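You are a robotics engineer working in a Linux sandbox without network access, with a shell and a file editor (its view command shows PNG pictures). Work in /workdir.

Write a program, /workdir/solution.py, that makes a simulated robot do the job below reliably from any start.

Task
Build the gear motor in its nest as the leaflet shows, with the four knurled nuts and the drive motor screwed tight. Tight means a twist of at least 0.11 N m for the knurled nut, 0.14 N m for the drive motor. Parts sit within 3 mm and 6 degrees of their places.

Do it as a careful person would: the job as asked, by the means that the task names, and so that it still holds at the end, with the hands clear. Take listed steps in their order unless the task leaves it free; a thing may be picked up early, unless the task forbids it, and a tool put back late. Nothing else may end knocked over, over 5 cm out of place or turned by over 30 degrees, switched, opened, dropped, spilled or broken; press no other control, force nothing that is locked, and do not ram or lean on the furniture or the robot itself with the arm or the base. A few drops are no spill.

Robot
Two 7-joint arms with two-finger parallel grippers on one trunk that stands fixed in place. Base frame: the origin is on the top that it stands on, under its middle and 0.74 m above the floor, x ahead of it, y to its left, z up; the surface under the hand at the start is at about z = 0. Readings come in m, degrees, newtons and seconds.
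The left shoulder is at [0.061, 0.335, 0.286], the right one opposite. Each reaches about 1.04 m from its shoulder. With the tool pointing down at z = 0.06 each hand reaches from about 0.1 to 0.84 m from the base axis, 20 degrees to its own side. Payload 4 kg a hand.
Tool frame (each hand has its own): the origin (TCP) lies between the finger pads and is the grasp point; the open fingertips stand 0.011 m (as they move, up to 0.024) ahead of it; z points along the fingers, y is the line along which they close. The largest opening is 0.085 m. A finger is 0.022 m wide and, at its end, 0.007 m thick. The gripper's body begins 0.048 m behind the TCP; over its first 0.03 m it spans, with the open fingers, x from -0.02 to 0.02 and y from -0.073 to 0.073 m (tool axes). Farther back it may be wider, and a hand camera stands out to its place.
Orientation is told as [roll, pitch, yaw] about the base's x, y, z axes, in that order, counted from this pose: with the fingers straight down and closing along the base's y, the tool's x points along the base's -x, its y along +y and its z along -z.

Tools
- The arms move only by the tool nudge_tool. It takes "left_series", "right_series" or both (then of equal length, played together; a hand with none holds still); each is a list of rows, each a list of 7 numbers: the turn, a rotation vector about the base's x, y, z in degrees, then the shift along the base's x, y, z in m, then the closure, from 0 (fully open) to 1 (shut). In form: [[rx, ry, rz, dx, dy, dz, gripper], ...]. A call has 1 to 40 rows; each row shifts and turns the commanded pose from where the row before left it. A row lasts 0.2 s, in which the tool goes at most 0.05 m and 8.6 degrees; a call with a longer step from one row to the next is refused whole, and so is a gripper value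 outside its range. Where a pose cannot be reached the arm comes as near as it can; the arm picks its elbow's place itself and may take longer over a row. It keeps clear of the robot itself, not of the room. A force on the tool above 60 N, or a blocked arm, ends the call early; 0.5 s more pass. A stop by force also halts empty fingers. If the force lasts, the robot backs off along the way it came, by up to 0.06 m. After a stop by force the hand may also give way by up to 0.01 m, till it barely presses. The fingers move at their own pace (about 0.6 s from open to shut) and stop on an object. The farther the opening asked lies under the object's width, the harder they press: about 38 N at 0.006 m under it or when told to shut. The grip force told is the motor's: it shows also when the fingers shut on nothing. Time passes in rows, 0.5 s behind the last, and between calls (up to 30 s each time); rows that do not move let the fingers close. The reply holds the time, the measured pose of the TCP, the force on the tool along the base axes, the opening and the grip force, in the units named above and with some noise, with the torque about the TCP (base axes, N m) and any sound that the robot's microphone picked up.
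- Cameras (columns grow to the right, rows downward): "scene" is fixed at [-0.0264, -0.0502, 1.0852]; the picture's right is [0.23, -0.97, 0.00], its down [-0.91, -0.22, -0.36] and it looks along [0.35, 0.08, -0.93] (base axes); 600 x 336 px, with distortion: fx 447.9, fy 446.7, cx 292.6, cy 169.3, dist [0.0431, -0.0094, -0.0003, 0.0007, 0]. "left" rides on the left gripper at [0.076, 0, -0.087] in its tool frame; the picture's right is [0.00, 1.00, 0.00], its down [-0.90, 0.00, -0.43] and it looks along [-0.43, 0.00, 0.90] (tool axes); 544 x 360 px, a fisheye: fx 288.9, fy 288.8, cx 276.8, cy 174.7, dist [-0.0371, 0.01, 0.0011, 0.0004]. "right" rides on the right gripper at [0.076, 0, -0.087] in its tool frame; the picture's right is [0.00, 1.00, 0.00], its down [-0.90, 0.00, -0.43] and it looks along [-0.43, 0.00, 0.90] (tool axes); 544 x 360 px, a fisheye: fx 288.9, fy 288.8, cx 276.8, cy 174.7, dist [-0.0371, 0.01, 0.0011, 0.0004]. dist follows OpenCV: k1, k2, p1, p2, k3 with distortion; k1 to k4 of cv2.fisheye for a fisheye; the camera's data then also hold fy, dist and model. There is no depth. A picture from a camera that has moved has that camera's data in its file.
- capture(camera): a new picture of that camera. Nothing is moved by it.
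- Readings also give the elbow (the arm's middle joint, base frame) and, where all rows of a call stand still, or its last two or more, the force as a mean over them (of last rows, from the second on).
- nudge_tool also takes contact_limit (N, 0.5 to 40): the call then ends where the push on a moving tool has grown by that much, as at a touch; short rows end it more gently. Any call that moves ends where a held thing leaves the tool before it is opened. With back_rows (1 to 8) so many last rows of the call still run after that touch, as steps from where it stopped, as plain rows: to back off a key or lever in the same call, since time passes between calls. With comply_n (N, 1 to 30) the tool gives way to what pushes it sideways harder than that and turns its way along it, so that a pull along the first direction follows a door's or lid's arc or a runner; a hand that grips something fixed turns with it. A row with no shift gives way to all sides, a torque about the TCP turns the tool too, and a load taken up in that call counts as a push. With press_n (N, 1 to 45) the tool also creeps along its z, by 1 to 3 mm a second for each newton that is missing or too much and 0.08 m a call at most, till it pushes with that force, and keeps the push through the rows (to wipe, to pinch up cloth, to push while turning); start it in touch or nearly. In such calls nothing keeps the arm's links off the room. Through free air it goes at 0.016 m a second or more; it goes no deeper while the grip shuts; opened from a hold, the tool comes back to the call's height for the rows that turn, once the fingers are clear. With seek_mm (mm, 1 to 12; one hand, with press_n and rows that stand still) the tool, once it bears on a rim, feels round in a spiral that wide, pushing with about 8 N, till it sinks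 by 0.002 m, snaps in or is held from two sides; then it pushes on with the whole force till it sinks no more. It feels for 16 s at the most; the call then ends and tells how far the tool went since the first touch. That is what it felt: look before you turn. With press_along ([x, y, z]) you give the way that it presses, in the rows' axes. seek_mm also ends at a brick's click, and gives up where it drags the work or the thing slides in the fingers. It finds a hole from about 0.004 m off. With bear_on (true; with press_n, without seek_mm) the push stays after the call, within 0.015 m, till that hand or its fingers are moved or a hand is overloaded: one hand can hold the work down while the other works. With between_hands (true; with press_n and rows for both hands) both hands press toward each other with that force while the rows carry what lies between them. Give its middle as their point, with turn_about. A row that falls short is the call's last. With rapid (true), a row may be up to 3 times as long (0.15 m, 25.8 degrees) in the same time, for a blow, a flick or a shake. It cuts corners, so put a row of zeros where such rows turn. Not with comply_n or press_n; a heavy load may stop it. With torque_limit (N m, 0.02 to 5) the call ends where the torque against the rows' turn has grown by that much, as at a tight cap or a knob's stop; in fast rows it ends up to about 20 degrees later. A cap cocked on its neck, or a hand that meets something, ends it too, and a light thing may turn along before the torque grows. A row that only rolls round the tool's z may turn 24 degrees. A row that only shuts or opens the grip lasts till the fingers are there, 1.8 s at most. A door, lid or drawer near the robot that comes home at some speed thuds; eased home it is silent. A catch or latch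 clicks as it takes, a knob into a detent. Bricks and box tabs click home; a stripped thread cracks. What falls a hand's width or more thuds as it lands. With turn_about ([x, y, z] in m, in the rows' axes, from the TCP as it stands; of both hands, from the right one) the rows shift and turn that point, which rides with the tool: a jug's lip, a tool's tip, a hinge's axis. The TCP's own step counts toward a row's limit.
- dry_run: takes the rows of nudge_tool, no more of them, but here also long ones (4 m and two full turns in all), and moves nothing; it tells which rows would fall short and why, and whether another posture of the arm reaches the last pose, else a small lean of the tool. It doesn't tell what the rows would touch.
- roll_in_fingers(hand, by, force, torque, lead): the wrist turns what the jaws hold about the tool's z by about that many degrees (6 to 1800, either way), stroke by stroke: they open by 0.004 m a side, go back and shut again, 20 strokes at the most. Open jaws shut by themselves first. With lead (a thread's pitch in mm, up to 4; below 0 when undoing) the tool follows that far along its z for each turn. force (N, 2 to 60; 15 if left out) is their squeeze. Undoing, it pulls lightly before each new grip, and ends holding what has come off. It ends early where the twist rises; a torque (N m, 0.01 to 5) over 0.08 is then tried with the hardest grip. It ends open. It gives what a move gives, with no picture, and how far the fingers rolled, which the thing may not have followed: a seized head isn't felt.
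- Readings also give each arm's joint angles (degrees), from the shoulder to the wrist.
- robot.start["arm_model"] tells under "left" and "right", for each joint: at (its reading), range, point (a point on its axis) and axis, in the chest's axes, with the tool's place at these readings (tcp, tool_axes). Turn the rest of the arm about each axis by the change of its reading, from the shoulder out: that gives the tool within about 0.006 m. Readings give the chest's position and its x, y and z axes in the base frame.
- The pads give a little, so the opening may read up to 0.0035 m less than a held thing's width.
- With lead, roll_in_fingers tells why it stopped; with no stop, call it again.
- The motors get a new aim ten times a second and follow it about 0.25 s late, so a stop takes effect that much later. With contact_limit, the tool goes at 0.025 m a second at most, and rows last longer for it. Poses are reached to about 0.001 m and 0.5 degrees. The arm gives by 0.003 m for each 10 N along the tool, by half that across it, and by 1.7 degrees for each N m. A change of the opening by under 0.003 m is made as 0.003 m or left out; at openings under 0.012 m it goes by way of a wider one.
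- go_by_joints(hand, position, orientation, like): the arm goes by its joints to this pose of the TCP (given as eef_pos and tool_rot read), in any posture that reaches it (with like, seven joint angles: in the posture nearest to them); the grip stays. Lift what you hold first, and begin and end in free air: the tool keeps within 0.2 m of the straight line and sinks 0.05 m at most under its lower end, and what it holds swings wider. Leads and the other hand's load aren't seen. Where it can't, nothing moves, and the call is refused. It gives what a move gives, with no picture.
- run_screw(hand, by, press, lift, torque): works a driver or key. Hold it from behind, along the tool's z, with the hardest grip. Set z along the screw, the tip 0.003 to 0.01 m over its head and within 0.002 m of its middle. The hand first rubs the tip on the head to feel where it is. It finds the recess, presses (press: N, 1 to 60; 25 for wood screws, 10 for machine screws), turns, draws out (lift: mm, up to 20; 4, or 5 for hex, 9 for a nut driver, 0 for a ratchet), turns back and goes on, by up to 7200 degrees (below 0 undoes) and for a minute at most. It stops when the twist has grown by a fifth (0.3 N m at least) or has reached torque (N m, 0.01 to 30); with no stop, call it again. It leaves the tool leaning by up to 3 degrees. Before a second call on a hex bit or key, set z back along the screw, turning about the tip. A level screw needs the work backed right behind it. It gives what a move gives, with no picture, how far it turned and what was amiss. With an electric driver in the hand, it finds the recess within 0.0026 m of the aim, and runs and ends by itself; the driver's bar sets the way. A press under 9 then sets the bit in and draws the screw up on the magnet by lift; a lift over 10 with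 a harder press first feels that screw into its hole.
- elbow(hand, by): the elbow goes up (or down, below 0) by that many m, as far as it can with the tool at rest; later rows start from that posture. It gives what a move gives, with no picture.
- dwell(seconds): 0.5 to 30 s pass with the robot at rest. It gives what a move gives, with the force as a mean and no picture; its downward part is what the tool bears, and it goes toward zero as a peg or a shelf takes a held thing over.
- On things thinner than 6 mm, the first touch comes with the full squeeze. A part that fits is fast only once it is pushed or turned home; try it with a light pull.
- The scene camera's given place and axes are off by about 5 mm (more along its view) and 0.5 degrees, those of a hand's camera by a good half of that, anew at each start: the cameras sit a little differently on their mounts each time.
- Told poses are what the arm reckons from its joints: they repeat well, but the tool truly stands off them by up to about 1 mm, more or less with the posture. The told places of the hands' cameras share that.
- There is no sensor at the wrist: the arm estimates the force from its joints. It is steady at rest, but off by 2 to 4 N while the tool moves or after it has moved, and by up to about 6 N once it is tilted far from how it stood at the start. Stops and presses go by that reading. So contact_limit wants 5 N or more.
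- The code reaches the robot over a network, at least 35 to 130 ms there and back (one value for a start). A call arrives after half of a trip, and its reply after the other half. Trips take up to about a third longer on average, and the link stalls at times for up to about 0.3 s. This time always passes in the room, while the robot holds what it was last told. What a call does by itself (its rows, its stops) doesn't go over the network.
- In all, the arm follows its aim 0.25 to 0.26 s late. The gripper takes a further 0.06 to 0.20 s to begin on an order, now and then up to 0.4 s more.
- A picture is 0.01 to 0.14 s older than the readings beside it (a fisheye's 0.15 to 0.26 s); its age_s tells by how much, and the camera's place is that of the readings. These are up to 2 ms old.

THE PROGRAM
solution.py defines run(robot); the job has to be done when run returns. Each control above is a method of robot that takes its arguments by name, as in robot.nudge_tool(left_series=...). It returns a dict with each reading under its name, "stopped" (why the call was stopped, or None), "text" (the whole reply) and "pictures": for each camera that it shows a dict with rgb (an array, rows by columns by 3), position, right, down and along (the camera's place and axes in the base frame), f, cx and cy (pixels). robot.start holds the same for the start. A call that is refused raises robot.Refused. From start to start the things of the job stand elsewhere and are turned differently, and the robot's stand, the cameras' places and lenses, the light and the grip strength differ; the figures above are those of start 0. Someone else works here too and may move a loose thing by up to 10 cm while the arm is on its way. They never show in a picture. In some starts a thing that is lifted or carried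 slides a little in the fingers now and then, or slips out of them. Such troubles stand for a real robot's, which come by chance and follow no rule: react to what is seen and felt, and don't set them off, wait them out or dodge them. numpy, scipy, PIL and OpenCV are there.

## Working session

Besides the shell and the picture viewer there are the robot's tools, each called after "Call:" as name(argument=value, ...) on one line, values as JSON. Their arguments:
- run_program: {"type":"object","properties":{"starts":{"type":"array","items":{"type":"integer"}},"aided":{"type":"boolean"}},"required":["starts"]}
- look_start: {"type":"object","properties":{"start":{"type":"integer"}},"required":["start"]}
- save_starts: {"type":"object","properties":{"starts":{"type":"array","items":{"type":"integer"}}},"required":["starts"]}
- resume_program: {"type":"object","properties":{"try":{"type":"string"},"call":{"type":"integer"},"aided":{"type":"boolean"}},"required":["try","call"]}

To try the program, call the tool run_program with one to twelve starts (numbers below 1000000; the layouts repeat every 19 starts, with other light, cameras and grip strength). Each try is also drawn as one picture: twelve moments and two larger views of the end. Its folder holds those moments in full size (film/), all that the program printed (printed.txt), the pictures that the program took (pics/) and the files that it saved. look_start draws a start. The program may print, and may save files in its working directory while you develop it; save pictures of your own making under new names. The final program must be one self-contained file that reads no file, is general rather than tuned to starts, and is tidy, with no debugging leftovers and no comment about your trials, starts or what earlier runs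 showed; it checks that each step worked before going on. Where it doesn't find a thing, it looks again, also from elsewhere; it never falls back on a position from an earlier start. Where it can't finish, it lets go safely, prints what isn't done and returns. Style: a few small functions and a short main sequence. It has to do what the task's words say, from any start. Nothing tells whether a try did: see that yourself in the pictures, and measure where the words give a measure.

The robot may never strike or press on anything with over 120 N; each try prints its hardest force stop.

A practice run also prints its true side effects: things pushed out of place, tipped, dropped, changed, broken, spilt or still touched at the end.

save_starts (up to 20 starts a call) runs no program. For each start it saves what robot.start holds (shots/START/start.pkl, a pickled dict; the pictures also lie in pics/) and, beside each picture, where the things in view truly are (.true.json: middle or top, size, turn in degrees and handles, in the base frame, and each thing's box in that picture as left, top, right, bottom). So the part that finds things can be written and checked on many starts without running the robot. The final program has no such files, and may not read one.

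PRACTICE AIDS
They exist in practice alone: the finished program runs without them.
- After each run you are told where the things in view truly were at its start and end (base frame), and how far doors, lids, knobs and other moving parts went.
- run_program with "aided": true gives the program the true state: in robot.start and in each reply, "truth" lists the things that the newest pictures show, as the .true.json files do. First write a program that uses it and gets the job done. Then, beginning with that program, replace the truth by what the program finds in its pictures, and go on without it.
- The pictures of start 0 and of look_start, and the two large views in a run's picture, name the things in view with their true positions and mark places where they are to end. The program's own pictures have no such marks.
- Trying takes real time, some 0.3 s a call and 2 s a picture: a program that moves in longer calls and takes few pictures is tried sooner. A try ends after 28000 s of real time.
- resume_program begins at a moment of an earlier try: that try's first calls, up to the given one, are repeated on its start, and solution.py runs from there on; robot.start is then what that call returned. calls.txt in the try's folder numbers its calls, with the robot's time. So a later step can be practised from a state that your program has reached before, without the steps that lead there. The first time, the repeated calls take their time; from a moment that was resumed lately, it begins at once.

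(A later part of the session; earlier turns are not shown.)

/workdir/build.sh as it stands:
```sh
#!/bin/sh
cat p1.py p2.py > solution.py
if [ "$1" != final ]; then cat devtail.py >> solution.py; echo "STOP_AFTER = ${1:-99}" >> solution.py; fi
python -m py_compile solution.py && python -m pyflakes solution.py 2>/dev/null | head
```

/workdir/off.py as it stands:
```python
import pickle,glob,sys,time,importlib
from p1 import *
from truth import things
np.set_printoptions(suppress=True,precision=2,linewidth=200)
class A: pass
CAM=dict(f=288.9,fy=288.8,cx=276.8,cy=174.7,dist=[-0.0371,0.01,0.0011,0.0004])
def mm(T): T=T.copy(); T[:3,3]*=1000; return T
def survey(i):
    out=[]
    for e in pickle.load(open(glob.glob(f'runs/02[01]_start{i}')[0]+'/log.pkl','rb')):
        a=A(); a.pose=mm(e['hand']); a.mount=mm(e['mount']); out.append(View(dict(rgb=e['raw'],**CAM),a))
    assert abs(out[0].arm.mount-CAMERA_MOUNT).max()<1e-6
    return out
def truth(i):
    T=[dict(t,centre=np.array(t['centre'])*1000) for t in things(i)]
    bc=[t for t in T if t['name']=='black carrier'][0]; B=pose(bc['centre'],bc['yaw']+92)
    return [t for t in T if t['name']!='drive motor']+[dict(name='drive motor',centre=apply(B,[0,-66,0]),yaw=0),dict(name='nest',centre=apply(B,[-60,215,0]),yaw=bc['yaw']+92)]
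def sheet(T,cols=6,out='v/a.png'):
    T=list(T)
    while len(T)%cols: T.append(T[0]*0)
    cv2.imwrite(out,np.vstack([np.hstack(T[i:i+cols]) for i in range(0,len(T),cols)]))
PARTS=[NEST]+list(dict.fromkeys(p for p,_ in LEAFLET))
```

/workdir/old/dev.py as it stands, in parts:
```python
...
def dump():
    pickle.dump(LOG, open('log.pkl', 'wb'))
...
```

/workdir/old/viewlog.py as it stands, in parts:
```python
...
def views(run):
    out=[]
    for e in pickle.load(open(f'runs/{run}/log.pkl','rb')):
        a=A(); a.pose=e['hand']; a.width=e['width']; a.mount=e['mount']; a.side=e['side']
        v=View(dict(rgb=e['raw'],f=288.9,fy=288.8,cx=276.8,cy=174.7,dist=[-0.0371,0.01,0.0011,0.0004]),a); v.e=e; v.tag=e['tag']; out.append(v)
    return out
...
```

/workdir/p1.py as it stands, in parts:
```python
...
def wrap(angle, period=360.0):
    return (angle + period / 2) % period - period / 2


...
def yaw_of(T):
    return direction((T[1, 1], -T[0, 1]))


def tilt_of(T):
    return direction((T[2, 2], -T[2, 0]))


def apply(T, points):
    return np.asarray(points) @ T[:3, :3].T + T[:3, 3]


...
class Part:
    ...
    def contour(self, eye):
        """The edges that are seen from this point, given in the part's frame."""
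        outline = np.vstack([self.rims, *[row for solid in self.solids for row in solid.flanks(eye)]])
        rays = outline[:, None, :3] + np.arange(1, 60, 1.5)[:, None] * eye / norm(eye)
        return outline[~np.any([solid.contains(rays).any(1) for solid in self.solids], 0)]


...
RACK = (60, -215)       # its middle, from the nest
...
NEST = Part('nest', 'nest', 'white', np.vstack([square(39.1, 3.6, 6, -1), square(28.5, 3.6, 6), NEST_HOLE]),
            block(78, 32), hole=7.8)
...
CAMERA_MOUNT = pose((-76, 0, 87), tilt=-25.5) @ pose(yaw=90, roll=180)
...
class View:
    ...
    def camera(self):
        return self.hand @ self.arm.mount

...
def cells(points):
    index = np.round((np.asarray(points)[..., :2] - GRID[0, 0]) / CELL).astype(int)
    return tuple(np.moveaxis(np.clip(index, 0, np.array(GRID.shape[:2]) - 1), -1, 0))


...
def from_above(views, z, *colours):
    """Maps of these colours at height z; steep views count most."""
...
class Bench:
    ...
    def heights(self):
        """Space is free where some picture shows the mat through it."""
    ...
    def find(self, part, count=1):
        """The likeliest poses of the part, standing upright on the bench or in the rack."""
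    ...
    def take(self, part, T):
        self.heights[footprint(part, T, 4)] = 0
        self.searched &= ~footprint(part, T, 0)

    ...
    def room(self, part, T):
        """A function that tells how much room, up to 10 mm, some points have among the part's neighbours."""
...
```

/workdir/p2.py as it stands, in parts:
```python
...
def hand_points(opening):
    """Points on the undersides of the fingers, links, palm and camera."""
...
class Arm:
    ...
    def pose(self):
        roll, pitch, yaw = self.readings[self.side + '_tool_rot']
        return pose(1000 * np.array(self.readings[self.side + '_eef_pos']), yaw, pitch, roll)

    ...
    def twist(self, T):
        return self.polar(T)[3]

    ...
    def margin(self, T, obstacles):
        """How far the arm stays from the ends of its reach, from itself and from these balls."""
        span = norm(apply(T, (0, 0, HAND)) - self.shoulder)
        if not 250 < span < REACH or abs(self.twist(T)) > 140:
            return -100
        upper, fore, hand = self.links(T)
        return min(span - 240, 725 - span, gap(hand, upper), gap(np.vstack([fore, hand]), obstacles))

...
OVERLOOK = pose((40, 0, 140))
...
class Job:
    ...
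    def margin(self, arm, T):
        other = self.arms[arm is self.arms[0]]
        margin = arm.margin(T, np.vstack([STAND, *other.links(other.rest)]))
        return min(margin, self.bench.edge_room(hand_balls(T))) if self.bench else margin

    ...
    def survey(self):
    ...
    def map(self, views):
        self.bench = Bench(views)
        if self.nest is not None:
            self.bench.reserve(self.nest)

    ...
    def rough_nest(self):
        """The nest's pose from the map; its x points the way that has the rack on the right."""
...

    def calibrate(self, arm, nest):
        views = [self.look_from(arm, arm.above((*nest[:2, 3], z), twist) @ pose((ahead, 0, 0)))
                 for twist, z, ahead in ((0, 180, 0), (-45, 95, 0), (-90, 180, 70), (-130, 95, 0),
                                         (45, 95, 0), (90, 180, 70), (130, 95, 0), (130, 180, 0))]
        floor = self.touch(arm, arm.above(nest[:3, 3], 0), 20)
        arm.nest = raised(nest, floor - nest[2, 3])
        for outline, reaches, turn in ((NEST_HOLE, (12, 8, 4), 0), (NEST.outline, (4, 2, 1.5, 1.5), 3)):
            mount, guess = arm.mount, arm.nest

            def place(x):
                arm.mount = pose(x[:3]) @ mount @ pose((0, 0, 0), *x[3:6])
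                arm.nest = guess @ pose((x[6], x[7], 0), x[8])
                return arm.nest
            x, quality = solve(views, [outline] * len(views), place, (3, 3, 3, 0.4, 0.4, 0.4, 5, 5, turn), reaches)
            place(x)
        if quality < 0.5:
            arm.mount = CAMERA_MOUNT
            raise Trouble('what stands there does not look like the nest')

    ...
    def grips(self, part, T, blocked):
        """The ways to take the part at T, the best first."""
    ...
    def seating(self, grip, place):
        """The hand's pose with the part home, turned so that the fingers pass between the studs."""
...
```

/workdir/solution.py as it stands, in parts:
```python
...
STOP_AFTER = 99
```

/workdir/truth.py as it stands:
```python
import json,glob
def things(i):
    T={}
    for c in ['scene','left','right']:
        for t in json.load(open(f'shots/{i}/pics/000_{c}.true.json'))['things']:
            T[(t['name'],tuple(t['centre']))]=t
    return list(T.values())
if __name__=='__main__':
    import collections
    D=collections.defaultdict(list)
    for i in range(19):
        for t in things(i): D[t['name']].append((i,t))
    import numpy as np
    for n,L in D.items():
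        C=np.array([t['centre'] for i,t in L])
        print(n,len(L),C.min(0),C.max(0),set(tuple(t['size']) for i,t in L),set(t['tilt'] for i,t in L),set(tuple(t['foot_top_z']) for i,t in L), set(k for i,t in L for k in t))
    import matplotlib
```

```bash
cd /workdir && cat > devtail.py <<'EOF'


# ======== development logging
import pickle, time, traceback
np.set_printoptions(suppress=True, precision=2, linewidth=220)
LOG = dict(views=[], fits=[], maps=[], truth=[])
CTX = dict(job=None, stack=[], t0=time.time())
def _t(): return '%5.0f' % CTX['job'].arms[0].readings['t']
_out = open('log.txt', 'w'); _print = print
def print(*a): _print(*a, file=_out, flush=True); CTX['last'] = a
def say(*a): _print(_t(), *a, file=_out, flush=True)
def show(T): return f'{T[:3,3]} y{yaw_of(T):.1f}' + (f' t{tilt_of(T):.1f}' if abs(tilt_of(T)) > 0.6 else '')
def hook(cls, name, after=None, before=None):
    f = getattr(cls, name)
    def g(self, *a, **k):
        CTX['stack'].append(name)
        try:
            if before: before(self, *a, **k)
            r = f(self, *a, **k)
            if after: after(self, r, *a, **k)
            return r
        except Trouble as e:
            if not getattr(e, 'told', 0): say('   TROUBLE', CTX['stack'][1:], str(e)[:200]); e.told = 1
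            raise
        finally: CTX['stack'].pop()
    setattr(cls, name, g)
def _look(arm, v):
    v.i = len(LOG['views']); j = CTX['job']
    LOG['views'].append(dict(hand=v.hand, mount=arm.mount, side=arm.side, t=arm.readings['t'], tag=[s for s in CTX['stack'] if s not in ('look', 'look_from')][-1], step=CTX.get('step'),
        cam=dict(f=v.focal[0], fy=v.focal[1], cx=v.centre[0], cy=v.centre[1], dist=v.distortion[::-1][1:]), held=j.grip and j.grip.held, truth=arm.readings.get('truth')))
hook(Arm, 'look', _look)
def _true(job, r):
    g = job.grip; c = (g.arm.pose @ g.held)[:3, 3]
    for t in g.arm.readings.get('truth') or []:
        if t['name'] == g.part.name and norm(np.array(t['centre'][:2]) * 1000 - c[:2]) < 25:
            say('   TRUE held', (inv(g.arm.pose) @ [*(np.array(t['centre']) * 1000), 1])[:3] - g.held[:3, 3], 'top %.1f' % (t['foot_top_z'][1] * 1000 - c[2] - g.part.tall), 'tilt', t['tilt'])
hook(Job, 'sits_true', _true)
_fit = fit
def fit(views, outlines, guess, spread):
    T, q = _fit(views, outlines, guess, spread)
    tag = CTX['stack'][-1]
    if tag == 'examine': return T, q
    LOG['fits'].append(dict(tag=tag, views=[v.i for v in views], outline=outlines[0], guess=guess, T=T, q=q, step=CTX.get('step')))
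    if tag == 'sits_true': say(f'   held v{views[-1].i} q{q:.2f}', (inv(views[0].hand) @ T)[:3, 3] - CTX['job'].grip.held[:3, 3])
    else: say(f'   fit {tag} v{views[-1].i} q{q:.2f} d', show(inv(guess) @ T), 'z%.1f' % T[2, 3])
    return T, q
_make_out = make_out
def make_out(views, part, place):
    t = time.process_time(); T, q = _make_out(views, part, place)
    LOG['fits'].append(dict(tag='make_out', views=[v.i for v in views], outline=part.contour(apply(inv(T), views[1].camera[:3, 3])), guess=place, T=T, q=q, step=CTX.get('step')))
    say(f'   make_out v{views[-1].i} q{q:.2f}', place, show(T), 'cpu %.0f' % (time.process_time() - t))
    for t in views[0].arm.readings.get('truth') or []:
        if norm(np.array(t['centre'][:2]) * 1000 - place) < 40: say('   TRUE', t['name'], np.array(t['centre']) * 1000, t['tilt'])
    return T, q
_pin_yaw = pin_yaw
def pin_yaw(views, T):
    a = _pin_yaw(views, T); say('   pins', a, [float(_pin_yaw([v], T)) for v in views]); return a
def _init(job, r, robot): CTX['job'] = job
hook(Job, '__init__', _init)
def _add(job, part, place): CTX['step'] = part.name; say('==', part.name, 'real %.0f' % (time.time() - CTX['t0']))
hook(Job, 'add', None, _add)
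hook(Job, 'map', lambda job, r, views: LOG['maps'].append(dict(views=[v.i for v in views], heights=job.bench.heights.astype(np.uint16), mounts=[a.mount for a in job.arms], nests=[a.nest for a in job.arms])))
hook(Job, 'survey', lambda job, r: say('survey', len(job.bench.views)))
hook(Job, 'calibrate', lambda job, r, arm, nest: say('calib', arm.side, show(arm.nest), (arm.mount - CAMERA_MOUNT)[:3, 3]))
_solve = solve
def solve(views, outlines, place, spread, reaches):
    x, q = _solve(views, outlines, place, spread, reaches)
    if len(spread) == 9: say('   solve', x, 'q%.2f' % q)
    return x, q
def _plan(job, r, part, T, place, blocked=()):
    g, h = r; say('  plan', show(T), g.arm.side, 'tw%.0f t%.0f' % (g.arm.twist(h), tilt_of(h)), 'direct' if g.direct else 'RESTAGE', 'room', job.bench.room(part, T)(apply(h, hand_points(g.width + 8))), 'm%.0f' % job.margin(g.arm, h), 'BLOCKED %d' % len(blocked) if blocked else '')
hook(Job, 'plan', _plan)
hook(Arm, 'reaches', lambda arm, r, goals: r or say('   dry run short', show(goals[-1])))
hook(Job, 'grasp', lambda job, r, *a: say('  picked w%.1f' % job.grip.arm.width, 'f', job.grip.arm.readings[job.grip.arm.side + '_finger_force'], show(job.grip.held)) if r else say('  GRASP BLOCKED'))
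def _lower(arm, r, z, force=6, step=2.5):
    if CTX['stack'][-2] in ('insert', 'set_down', 'press_home') and step < 5 or r > 1.5: say('   lower', CTX['stack'][-2], 'left %.2f' % r, np.array(arm.readings[arm.side + '_ft_force']), arm.pose[:2, 3] - CTX['xy'])
hook(Arm, 'lower', _lower, lambda arm, *a, **k: CTX.update(xy=arm.pose[:2, 3]))
hook(Job, 'set_down', lambda job, r: say('  set down', show(r)))
hook(Job, 'touch', lambda job, r, arm, T, opening=0: say('   touch %.2f' % (r - T[2, 3])))
hook(Job, 'inspect', lambda job, r, *a: say('   inspect', r, 'carrier', show(job.carrier)))
hook(Job, 'insert', lambda job, r, *a: r or say('   INSERT FAILED'))
hook(Bench, 'strays', lambda b, r, *a: say('   strays', np.array(r)))
def _call(arm, r, control, **k):
    if control == 'roll_in_fingers': say('   roll', r['fingers rolled'], r['stopped'], show(inv(arm.nest) @ arm.pose), 'w%.1f' % arm.width, 'real %.0f' % (time.time() - CTX['t0']))
    elif r.get('stopped') and 'contact_limit' not in k: say('   STOP', CTX['stack'], r['stopped'][:160])
    elif 'press_n' in k: say('   press', k['press_n'], k.get('seek_mm'), show(inv(arm.nest) @ arm.pose), np.array(r[arm.side + '_ft_force']), [l[:200] for l in r['text'].split('\n') if 'first touch' in l])
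    if 'out of reach' in r['text']: say('   SHORT', CTX['stack'][-4:], [l[:200] for l in r['text'].split('\n') if 'out of reach' in l])
    for l in r['text'].split('\n'):
        if any(w in l for w in ('heard', 'sound', 'microphone')): say('   SOUND', l[:120])
hook(Arm, 'call', _call)
for _n in ('sight', 'examine', 'search', 'pick', 'leave', 'press_home', 'screw', 'take_again', 'true_carrier', 'go_to_rest', 'finish', 'prepare'): hook(Job, _n)
for _n in ('go', 'settle'): hook(Arm, _n)
_run = run
def run(robot):
    global LEAFLET
    LEAFLET = LEAFLET[:STOP_AFTER]
    try: _run(robot)
    except Exception: _print(traceback.format_exc(), file=_out, flush=True); raise
    finally:
        pickle.dump(LOG, open('log.pkl', 'wb')); say('end real %.0f' % (time.time() - CTX['t0'])); _print(*[str(x)[:90] for x in CTX.get('last', ())])
EOF
cat > t_plan.py <<'EOF'
from off import *
exec(open('p2.py').read())
class R: start={}
for i in eval(sys.argv[1]):
    V=survey(i); J=Job(R); J.map(V); N=J.rough_nest(); J.nest=N; J.map(V); B=J.bench
    for a in J.arms: a.nest=N
    tr=truth(i); out=[]; t0=time.time(); tn=[t for t in tr if t['name']=='nest'][0]
    for part,place in LEAFLET:
        T=next(iter(B.find(part)),None)
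        if T is None: out.append(part.name+' NONE'); continue
        near=min(tr,key=lambda t:norm(T[:2,3]-t['centre'][:2]))
        if near['name']!=part.name and norm(T[:2,3]-near['centre'][:2])<15: out.append(f'{part.name} WRONG {near["name"]}')
        G=list(islice(((g,h) for g,h in J.grips(part,T,[]) if not g.direct or J.seating(g,place) is not None),1))
        if not G: out.append(f'{part.name} {T[:2,3]} NO GRIP'); B.take(part,T); continue
        g,h=G[0]; r=B.room(part,T)(apply(h,hand_points(g.width+8))); m=min(J.margin(g.arm,x) for x in (h,h@OVERLOOK)); J.busy=g.arm
        if r<6 or m<25 or not g.direct: out.append(f'{part.name[:12]}{T[:2,3].astype(int)} {g.arm.side[0]} tw{g.arm.twist(h):.0f} t{tilt_of(h):.0f}{"" if g.direct else "*"} r{r:.0f} m{m:.0f}')
        B.take(part,T)
    print(i,'yaw %.0f (%.0f)'%(yaw_of(N),wrap(tn['yaw'])),'%.0fs'%(time.time()-t0),' | '.join(out),flush=True)
EOF
./build.sh 13; (python t_plan.py "range(0,19,2)" > v/plan_a.txt 2>&1 & python t_plan.py "range(1,19,2)" > v/plan_b.txt 2>&1; wait); cat v/plan_a.txt v/plan_b.txt | sort -n
```

```text
0 yaw 0 (0) 11s black carrie[ 396 -214] r tw71 t-0 r4 m128 | white planet[ 348 -270] l tw39 t15* r6 m76 | white planet[378  80] r tw38 t-0 r4 m143 | white planet[ 186 -278] l tw-27 t-0 r4 m28 | black ring g[ 246 -346] l tw39 t-0 r10 m22
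1 yaw -0 (0) 11s output flang[128 228] l tw-12 t-35* r8 m59 | bronze bush[436 238] l tw-1 t-0 r4 m152 | brass planet[106 428] l tw-18 t-35* r4 m30 | brass planet[176 296] l tw-17 t-35* r6 m47 | brass planet[220 152] r tw3 t-0 r4 m86 | black carrie[400 -16] l tw-44 t-0 r2 m190 | white planet[274 150] l tw-125 t-0 r2 m45 | motor plate[  28 -152] l tw86 t-25* r-4 m40 | knurled nut[256 226] r tw58 t-15* r10 m51
2 yaw 0 (0) 11s bronze bush[234 400] l tw-13 t-25* r4 m80 | output carri[ 112 -156] l tw-6 t-0 r10 m20 | black carrie[ 398 -114] l tw-37 t-0 r2 m106 | white planet[506  62] r tw128 t-25* r4 m122
3 yaw -1 (0) 12s output flang[114 228] r tw-129 t-15* r10 m43 | bronze bush[520 220] r tw-64 t35* r4 m76 | brass planet[282 248] r tw98 t-25* r4 m11 | brass planet[206 440] l tw-33 t-35* r10 m69 | black carrie[398 -14] l tw-44 t-0 r2 m192 | knurled nut[ 68 -84] l tw33 t-25* r10 m41
4 yaw 90 (0) 11s bronze bush[210 178] r tw31 t-0 r4 m73 | brass planet[214 408] l tw-7 t-25* r4 m69 | brass planet[258  20] l tw-123 t-0 r4 m117 | brass planet[ 70 252] l tw7 t-35* r10 m20 | white planet[ 450 -260] r tw5 t-0 r4 m160 | motor plate[436   4] r tw120 t-0 r-3 m169 | knurled nut[ 542 -168] r tw-78 t-25* r6 m155 | knurled nut[ 310 -286] r tw35 t-0 r10 m19 | knurled nut[ 132 -282] r tw4 t-35* r8 m29
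5 yaw -0 (0) 10s output flang[316 296] l tw4 t-0 r10 m23 | brass planet[194 374] r tw53 t35* r10 m42 | brass planet[344  70] r tw35 t-0* r4 m145 | grey ring ge[ 86 154] r tw55 t15* r2 m47 | white planet[374 -72] l tw-38 t-0* r6 m144 | motor plate[124 -12] r tw-70 t-0* r6 m16 | knurled nut[ 364 -308] l tw71 t15* r4 m48 | knurled nut[  52 -200] l tw123 t-25* r10 m51 | drive motor[ 402 -278] r tw-69 t-0 r2 m123
6 yaw 0 (0) 11s output flang[158 300] l tw-8 t-35* r10 m40 | bronze bush[202 414] l tw-0 t-25* r2 m63 | brass planet[12 78] r tw-47 t-35* r-3 m13 | black ring g[ 170 -434] r tw34 t-35* r10 m25 | drive motor[ 352 -228] r tw56 t-0 r2 m88
7 yaw 0 (0) 11s brass planet[314 172] r tw27 t-0* r6 m50 | white planet[ 244 -430] r tw10 t-15* r10 m39 | white planet[  60 -226] r tw-11 t-35* r8 m42 | knurled nut[ 282 -300] l tw101 t-0 r6 m22
8 yaw 90 (90) 11s output flang[ 186 -248] l tw-133 t-0* r10 m40 | output carri[768 -20] r tw43 t25* r6 m55 | white planet[752 -84] r tw12 t15* r4 m70 | white planet[ 882 -128] r tw2 t35* r6 m66 | knurled nut[ 868 -220] r tw9 t25* r10 m45 | knurled nut[ 652 -202] r tw-12 t-0 r4 m117 | knurled nut[528   8] r tw-21 t-0* r6 m139 | knurled nut[650 108] r tw-134 t-25* r-1 m85 | drive motor[730  50] l tw-41 t12 r-1 m45
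9 yaw 1 (0) 11s bronze bush[270 416] l tw-39 t-15* r10 m49 | brass planet[516 296] l tw-139 t-15* r8 m154 | grey ring ge[492 170] r tw140 t-15* r10 m47 | white planet[528  30] l tw-132 t-0* r8 m115 | knurled nut[ 190 -100] l tw73 t-0 r4 m52
10 yaw -1 (0) 12s bronze bush[164  72] l tw-7 t-0 r4 m45 | output carri[384 -46] l tw-11 t-0 r4 m162 | brass planet[ 88 214] r tw-125 t-15* r8 m41 | black ring g[ 272 -402] r tw8 t-15* r10 m66 | knurled nut[ 358 -246] l tw69 t15* r10 m62
11 yaw 0 (0) 10s output carri[ 286 -322] l tw12 t15* r10 m72 | brass planet[280 278] r tw-55 t-0 r4 m37 | grey ring ge[156 208] r tw120 t-0 r2 m36 | knurled nut[ 340 -238] r tw-49 t-0* r6 m55 | knurled nut[ 104 -202] l tw107 t-15* r10 m51
12 yaw 1 (0) 11s output flang[176 320] l tw15 t-35* r10 m47 | brass planet[298 256] r tw25 t15* r10 m96 | black carrie[352 -62] l tw-7 t-0 r-1 m145 | black ring g[ 86 122] r tw-84 t-15* r8 m48 | knurled nut[234  92] r tw7 t-0 r-2 m107 | knurled nut[ 176 -332] r tw0 t-35* r4 m59
13 yaw 0 (0) 11s output flang[110 196] r tw70 t-0 r10 m17 | brass planet[268 430] l tw-42 t-15* r6 m49 | brass planet[404 -38] r tw-34 t-15* r4 m177 | grey ring ge[292 284] r tw-25 t-0 r10 m19 | black carrie[ 400 -218] r tw72 t-0 r2 m130 | white planet[274  46] r tw89 t-0* r4 m136 | knurled nut[ 162 -386] r tw5 t-35* r4 m59
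14 yaw 0 (0) 11s bronze bush[298  14] l tw-52 t-0 r4 m160 | brass planet[206 426] l tw-19 t-25* r4 m60 | grey ring ge[492 132] r tw103 t-15* r10 m41 | white planet[ 352 -184] l tw52 t15* r10 m76 | knurled nut[  96 -216] r tw-16 t-35* r8 m47
15 yaw 0 (0) 11s bronze bush[214 362] r tw34 t25* r10 m41 | brass planet[264 348] l tw-4 t-15* r10 m50 | grey ring ge[466  30] l tw-50 t35* r10 m76 | motor plate[ 116 -224] r tw6 t-35* r10 m59
16 yaw 90 (0) 11s bronze bush[306 508] l tw-36 t-0 r4 m70 | brass planet[130 358] l tw-10 t-35* r4 m12 | white planet[100 -52] l tw79 t-25* r8 m44 | white planet[290 326] r tw-56 t-0 r10 m23 | knurled nut[352  20] r tw-5 t-0 r4 m181 | knurled nut[ 352 -142] r tw-47 t-0* r8 m116 | drive motor[ 300 -128] l tw-58 t-0 r4 m89
17 yaw 0 (0) 11s bronze bush[130 414] l tw-7 t-35* r2 m51 | output carri[  72 -138] l tw-71 t15* r10 m47 | brass planet[246 408] r tw16 t15* r4 m40 | black carrie[ 400 -112] l tw-38 t-0 r4 m108 | white planet[ 164 -298] r tw5 t-35* r10 m51 | black ring g[460 118] r tw-61 t25* r10 m97 | motor plate[126  62] r tw55 t-0 r2 m26
18 yaw -0 (0) 10s bronze bush[206 316] l tw3 t-25* r6 m45 | brass planet[278 476] l tw-4 t-0 r4 m28 | brass planet[304 278] l tw20 t-15* r10 m88 | white planet[476 114] r tw133 t-0 r4 m60 | knurled nut[ 268 -406] r tw-7 t-15* r6 m47
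```

```bash
cd /workdir && cat > t_r.py <<'EOF'
from off import *
exec(open('p2.py').read())
class R: start={}
ims=[]
for i in eval(sys.argv[1]):
    V=survey(i); J=Job(R); J.map(V); B=J.bench; N=B.find(NEST)[0]
    out=[]
    for z in (45,):
        white,mat=from_above(V,z,'white','mat')
        rack = [(RACK[0] + x, RACK[1] + y, 0) for x in (-8, 0, 8) for y in range(-80, 81, 5)]
        out.append([(round(yaw_of(N@pose(yaw=y))), round(float(white[cells(apply(N@pose(yaw=y), rack))].mean()),2), round(float(B.inland[cells(apply(N@pose(yaw=y), rack))].min()))) for y in range(0,360,90)])
    print(i,N[:3,3],out,flush=True)
    ims.append(cv2.resize((np.dstack([white,mat,white])*255).astype(np.uint8)[::-1,::-1],None,fx=0.7,fy=0.7))
sheet(ims,2)
EOF
python t_r.py "[4,16,0,8]"
```

```text
4 [342.   2.  32.] [[(0, 0.7, 350), (90, 0.71, 146), (180, 0.0, 338), (-90, 0.0, 108)]]
16 [240. 152.  32.] [[(0, 0.68, 352), (90, 0.7, 148), (180, 0.0, 232), (-90, 0.0, 86)]]
0 [338.   2.  32.] [[(-90, 0.0, 112), (0, 0.7, 350), (90, 0.6, 148), (-180, 0.14, 336)]]
8 [452. -12.  32.] [[(-90, 0.0, 300), (0, 0.0, 110), (90, 0.71, 286), (-180, 0.58, 150)]]
```

View /workdir/v/a.png

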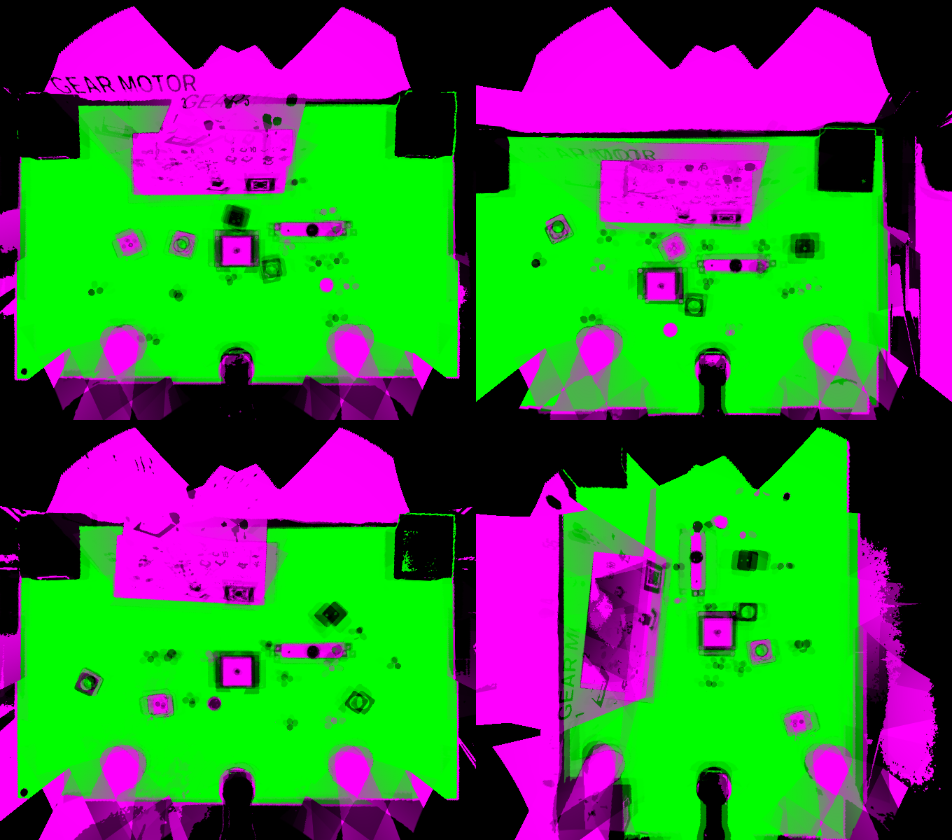

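```bash
cd /workdir && python - <<'EOF'
s=open('p2.py').read()
old=s[s.index("        rack = [(RACK[0] + x"):s.index("    def calibrate")]
new='''
        def whiteness(T, offsets):
            return white[cells(apply(T, [(RACK[0] + x, RACK[1] + y, 0) for x in offsets for y in range(-80, 81, 5)]))].mean()
        return max(poses, key=lambda T: whiteness(T, (-8, 0, 8)) - whiteness(T, (-30, 30)))

'''
s=s.replace(old,new); open('p2.py','w').write(s)
EOF
cat > t_r.py <<'EOF'
from off import *
exec(open('p2.py').read())
class R: start={}
for i in eval(sys.argv[1]):
    V=survey(i); J=Job(R); J.map(V); B=J.bench; N=B.find(NEST)[0]
    white,mat=from_above(V,45,'white','mat')
    def whiteness(T, offsets):
        return white[cells(apply(T, [(RACK[0] + x, RACK[1] + y, 0) for x in offsets for y in range(-80, 81, 5)]))].mean()
    print(i,round(yaw_of(J.rough_nest())),sorted([round(float(whiteness(T,(-8,0,8))-whiteness(T,(-30,30))),2) for T in [N@pose(yaw=y) for y in range(0,360,90)]]),flush=True)
EOF
(python t_r.py "range(0,19,2)" > v/plan_a.txt 2>&1 & python t_r.py "range(1,19,2)" > v/plan_b.txt 2>&1; wait); cat v/plan_a.txt v/plan_b.txt | sort -n; ./build.sh 13
```

```text
0 0 [-0.03, -0.03, 0.13, 0.63]
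1 0 [0.0, -0.0, 0.02, 0.68]
2 0 [-0.01, -0.0, 0.02, 0.65]
3 -1 [-0.11, -0.01, 0.0, 0.7]
4 0 [-0.08, -0.01, 0.0, 0.63]
5 0 [-0.07, -0.02, -0.02, 0.61]
6 0 [-0.05, 0.02, 0.05, 0.6]
7 0 [-0.0, 0.03, 0.11, 0.68]
8 90 [0.0, 0.0, 0.02, 0.61]
9 1 [-0.05, 0.0, -0.0, 0.65]
10 -1 [-0.04, -0.02, -0.01, 0.51]
11 0 [-0.09, -0.05, 0.0, 0.66]
12 1 [-0.13, 0.0, 0.02, 0.65]
13 0 [-0.01, -0.01, 0.07, 0.65]
14 0 [-0.11, 0.0, 0.06, 0.67]
15 0 [-0.01, 0.0, 0.01, 0.65]
16 0 [-0.03, -0.01, -0.0, 0.56]
17 0 [-0.09, -0.02, -0.0, 0.68]
18 0 [-0.17, -0.0, -0.0, 0.66]
```

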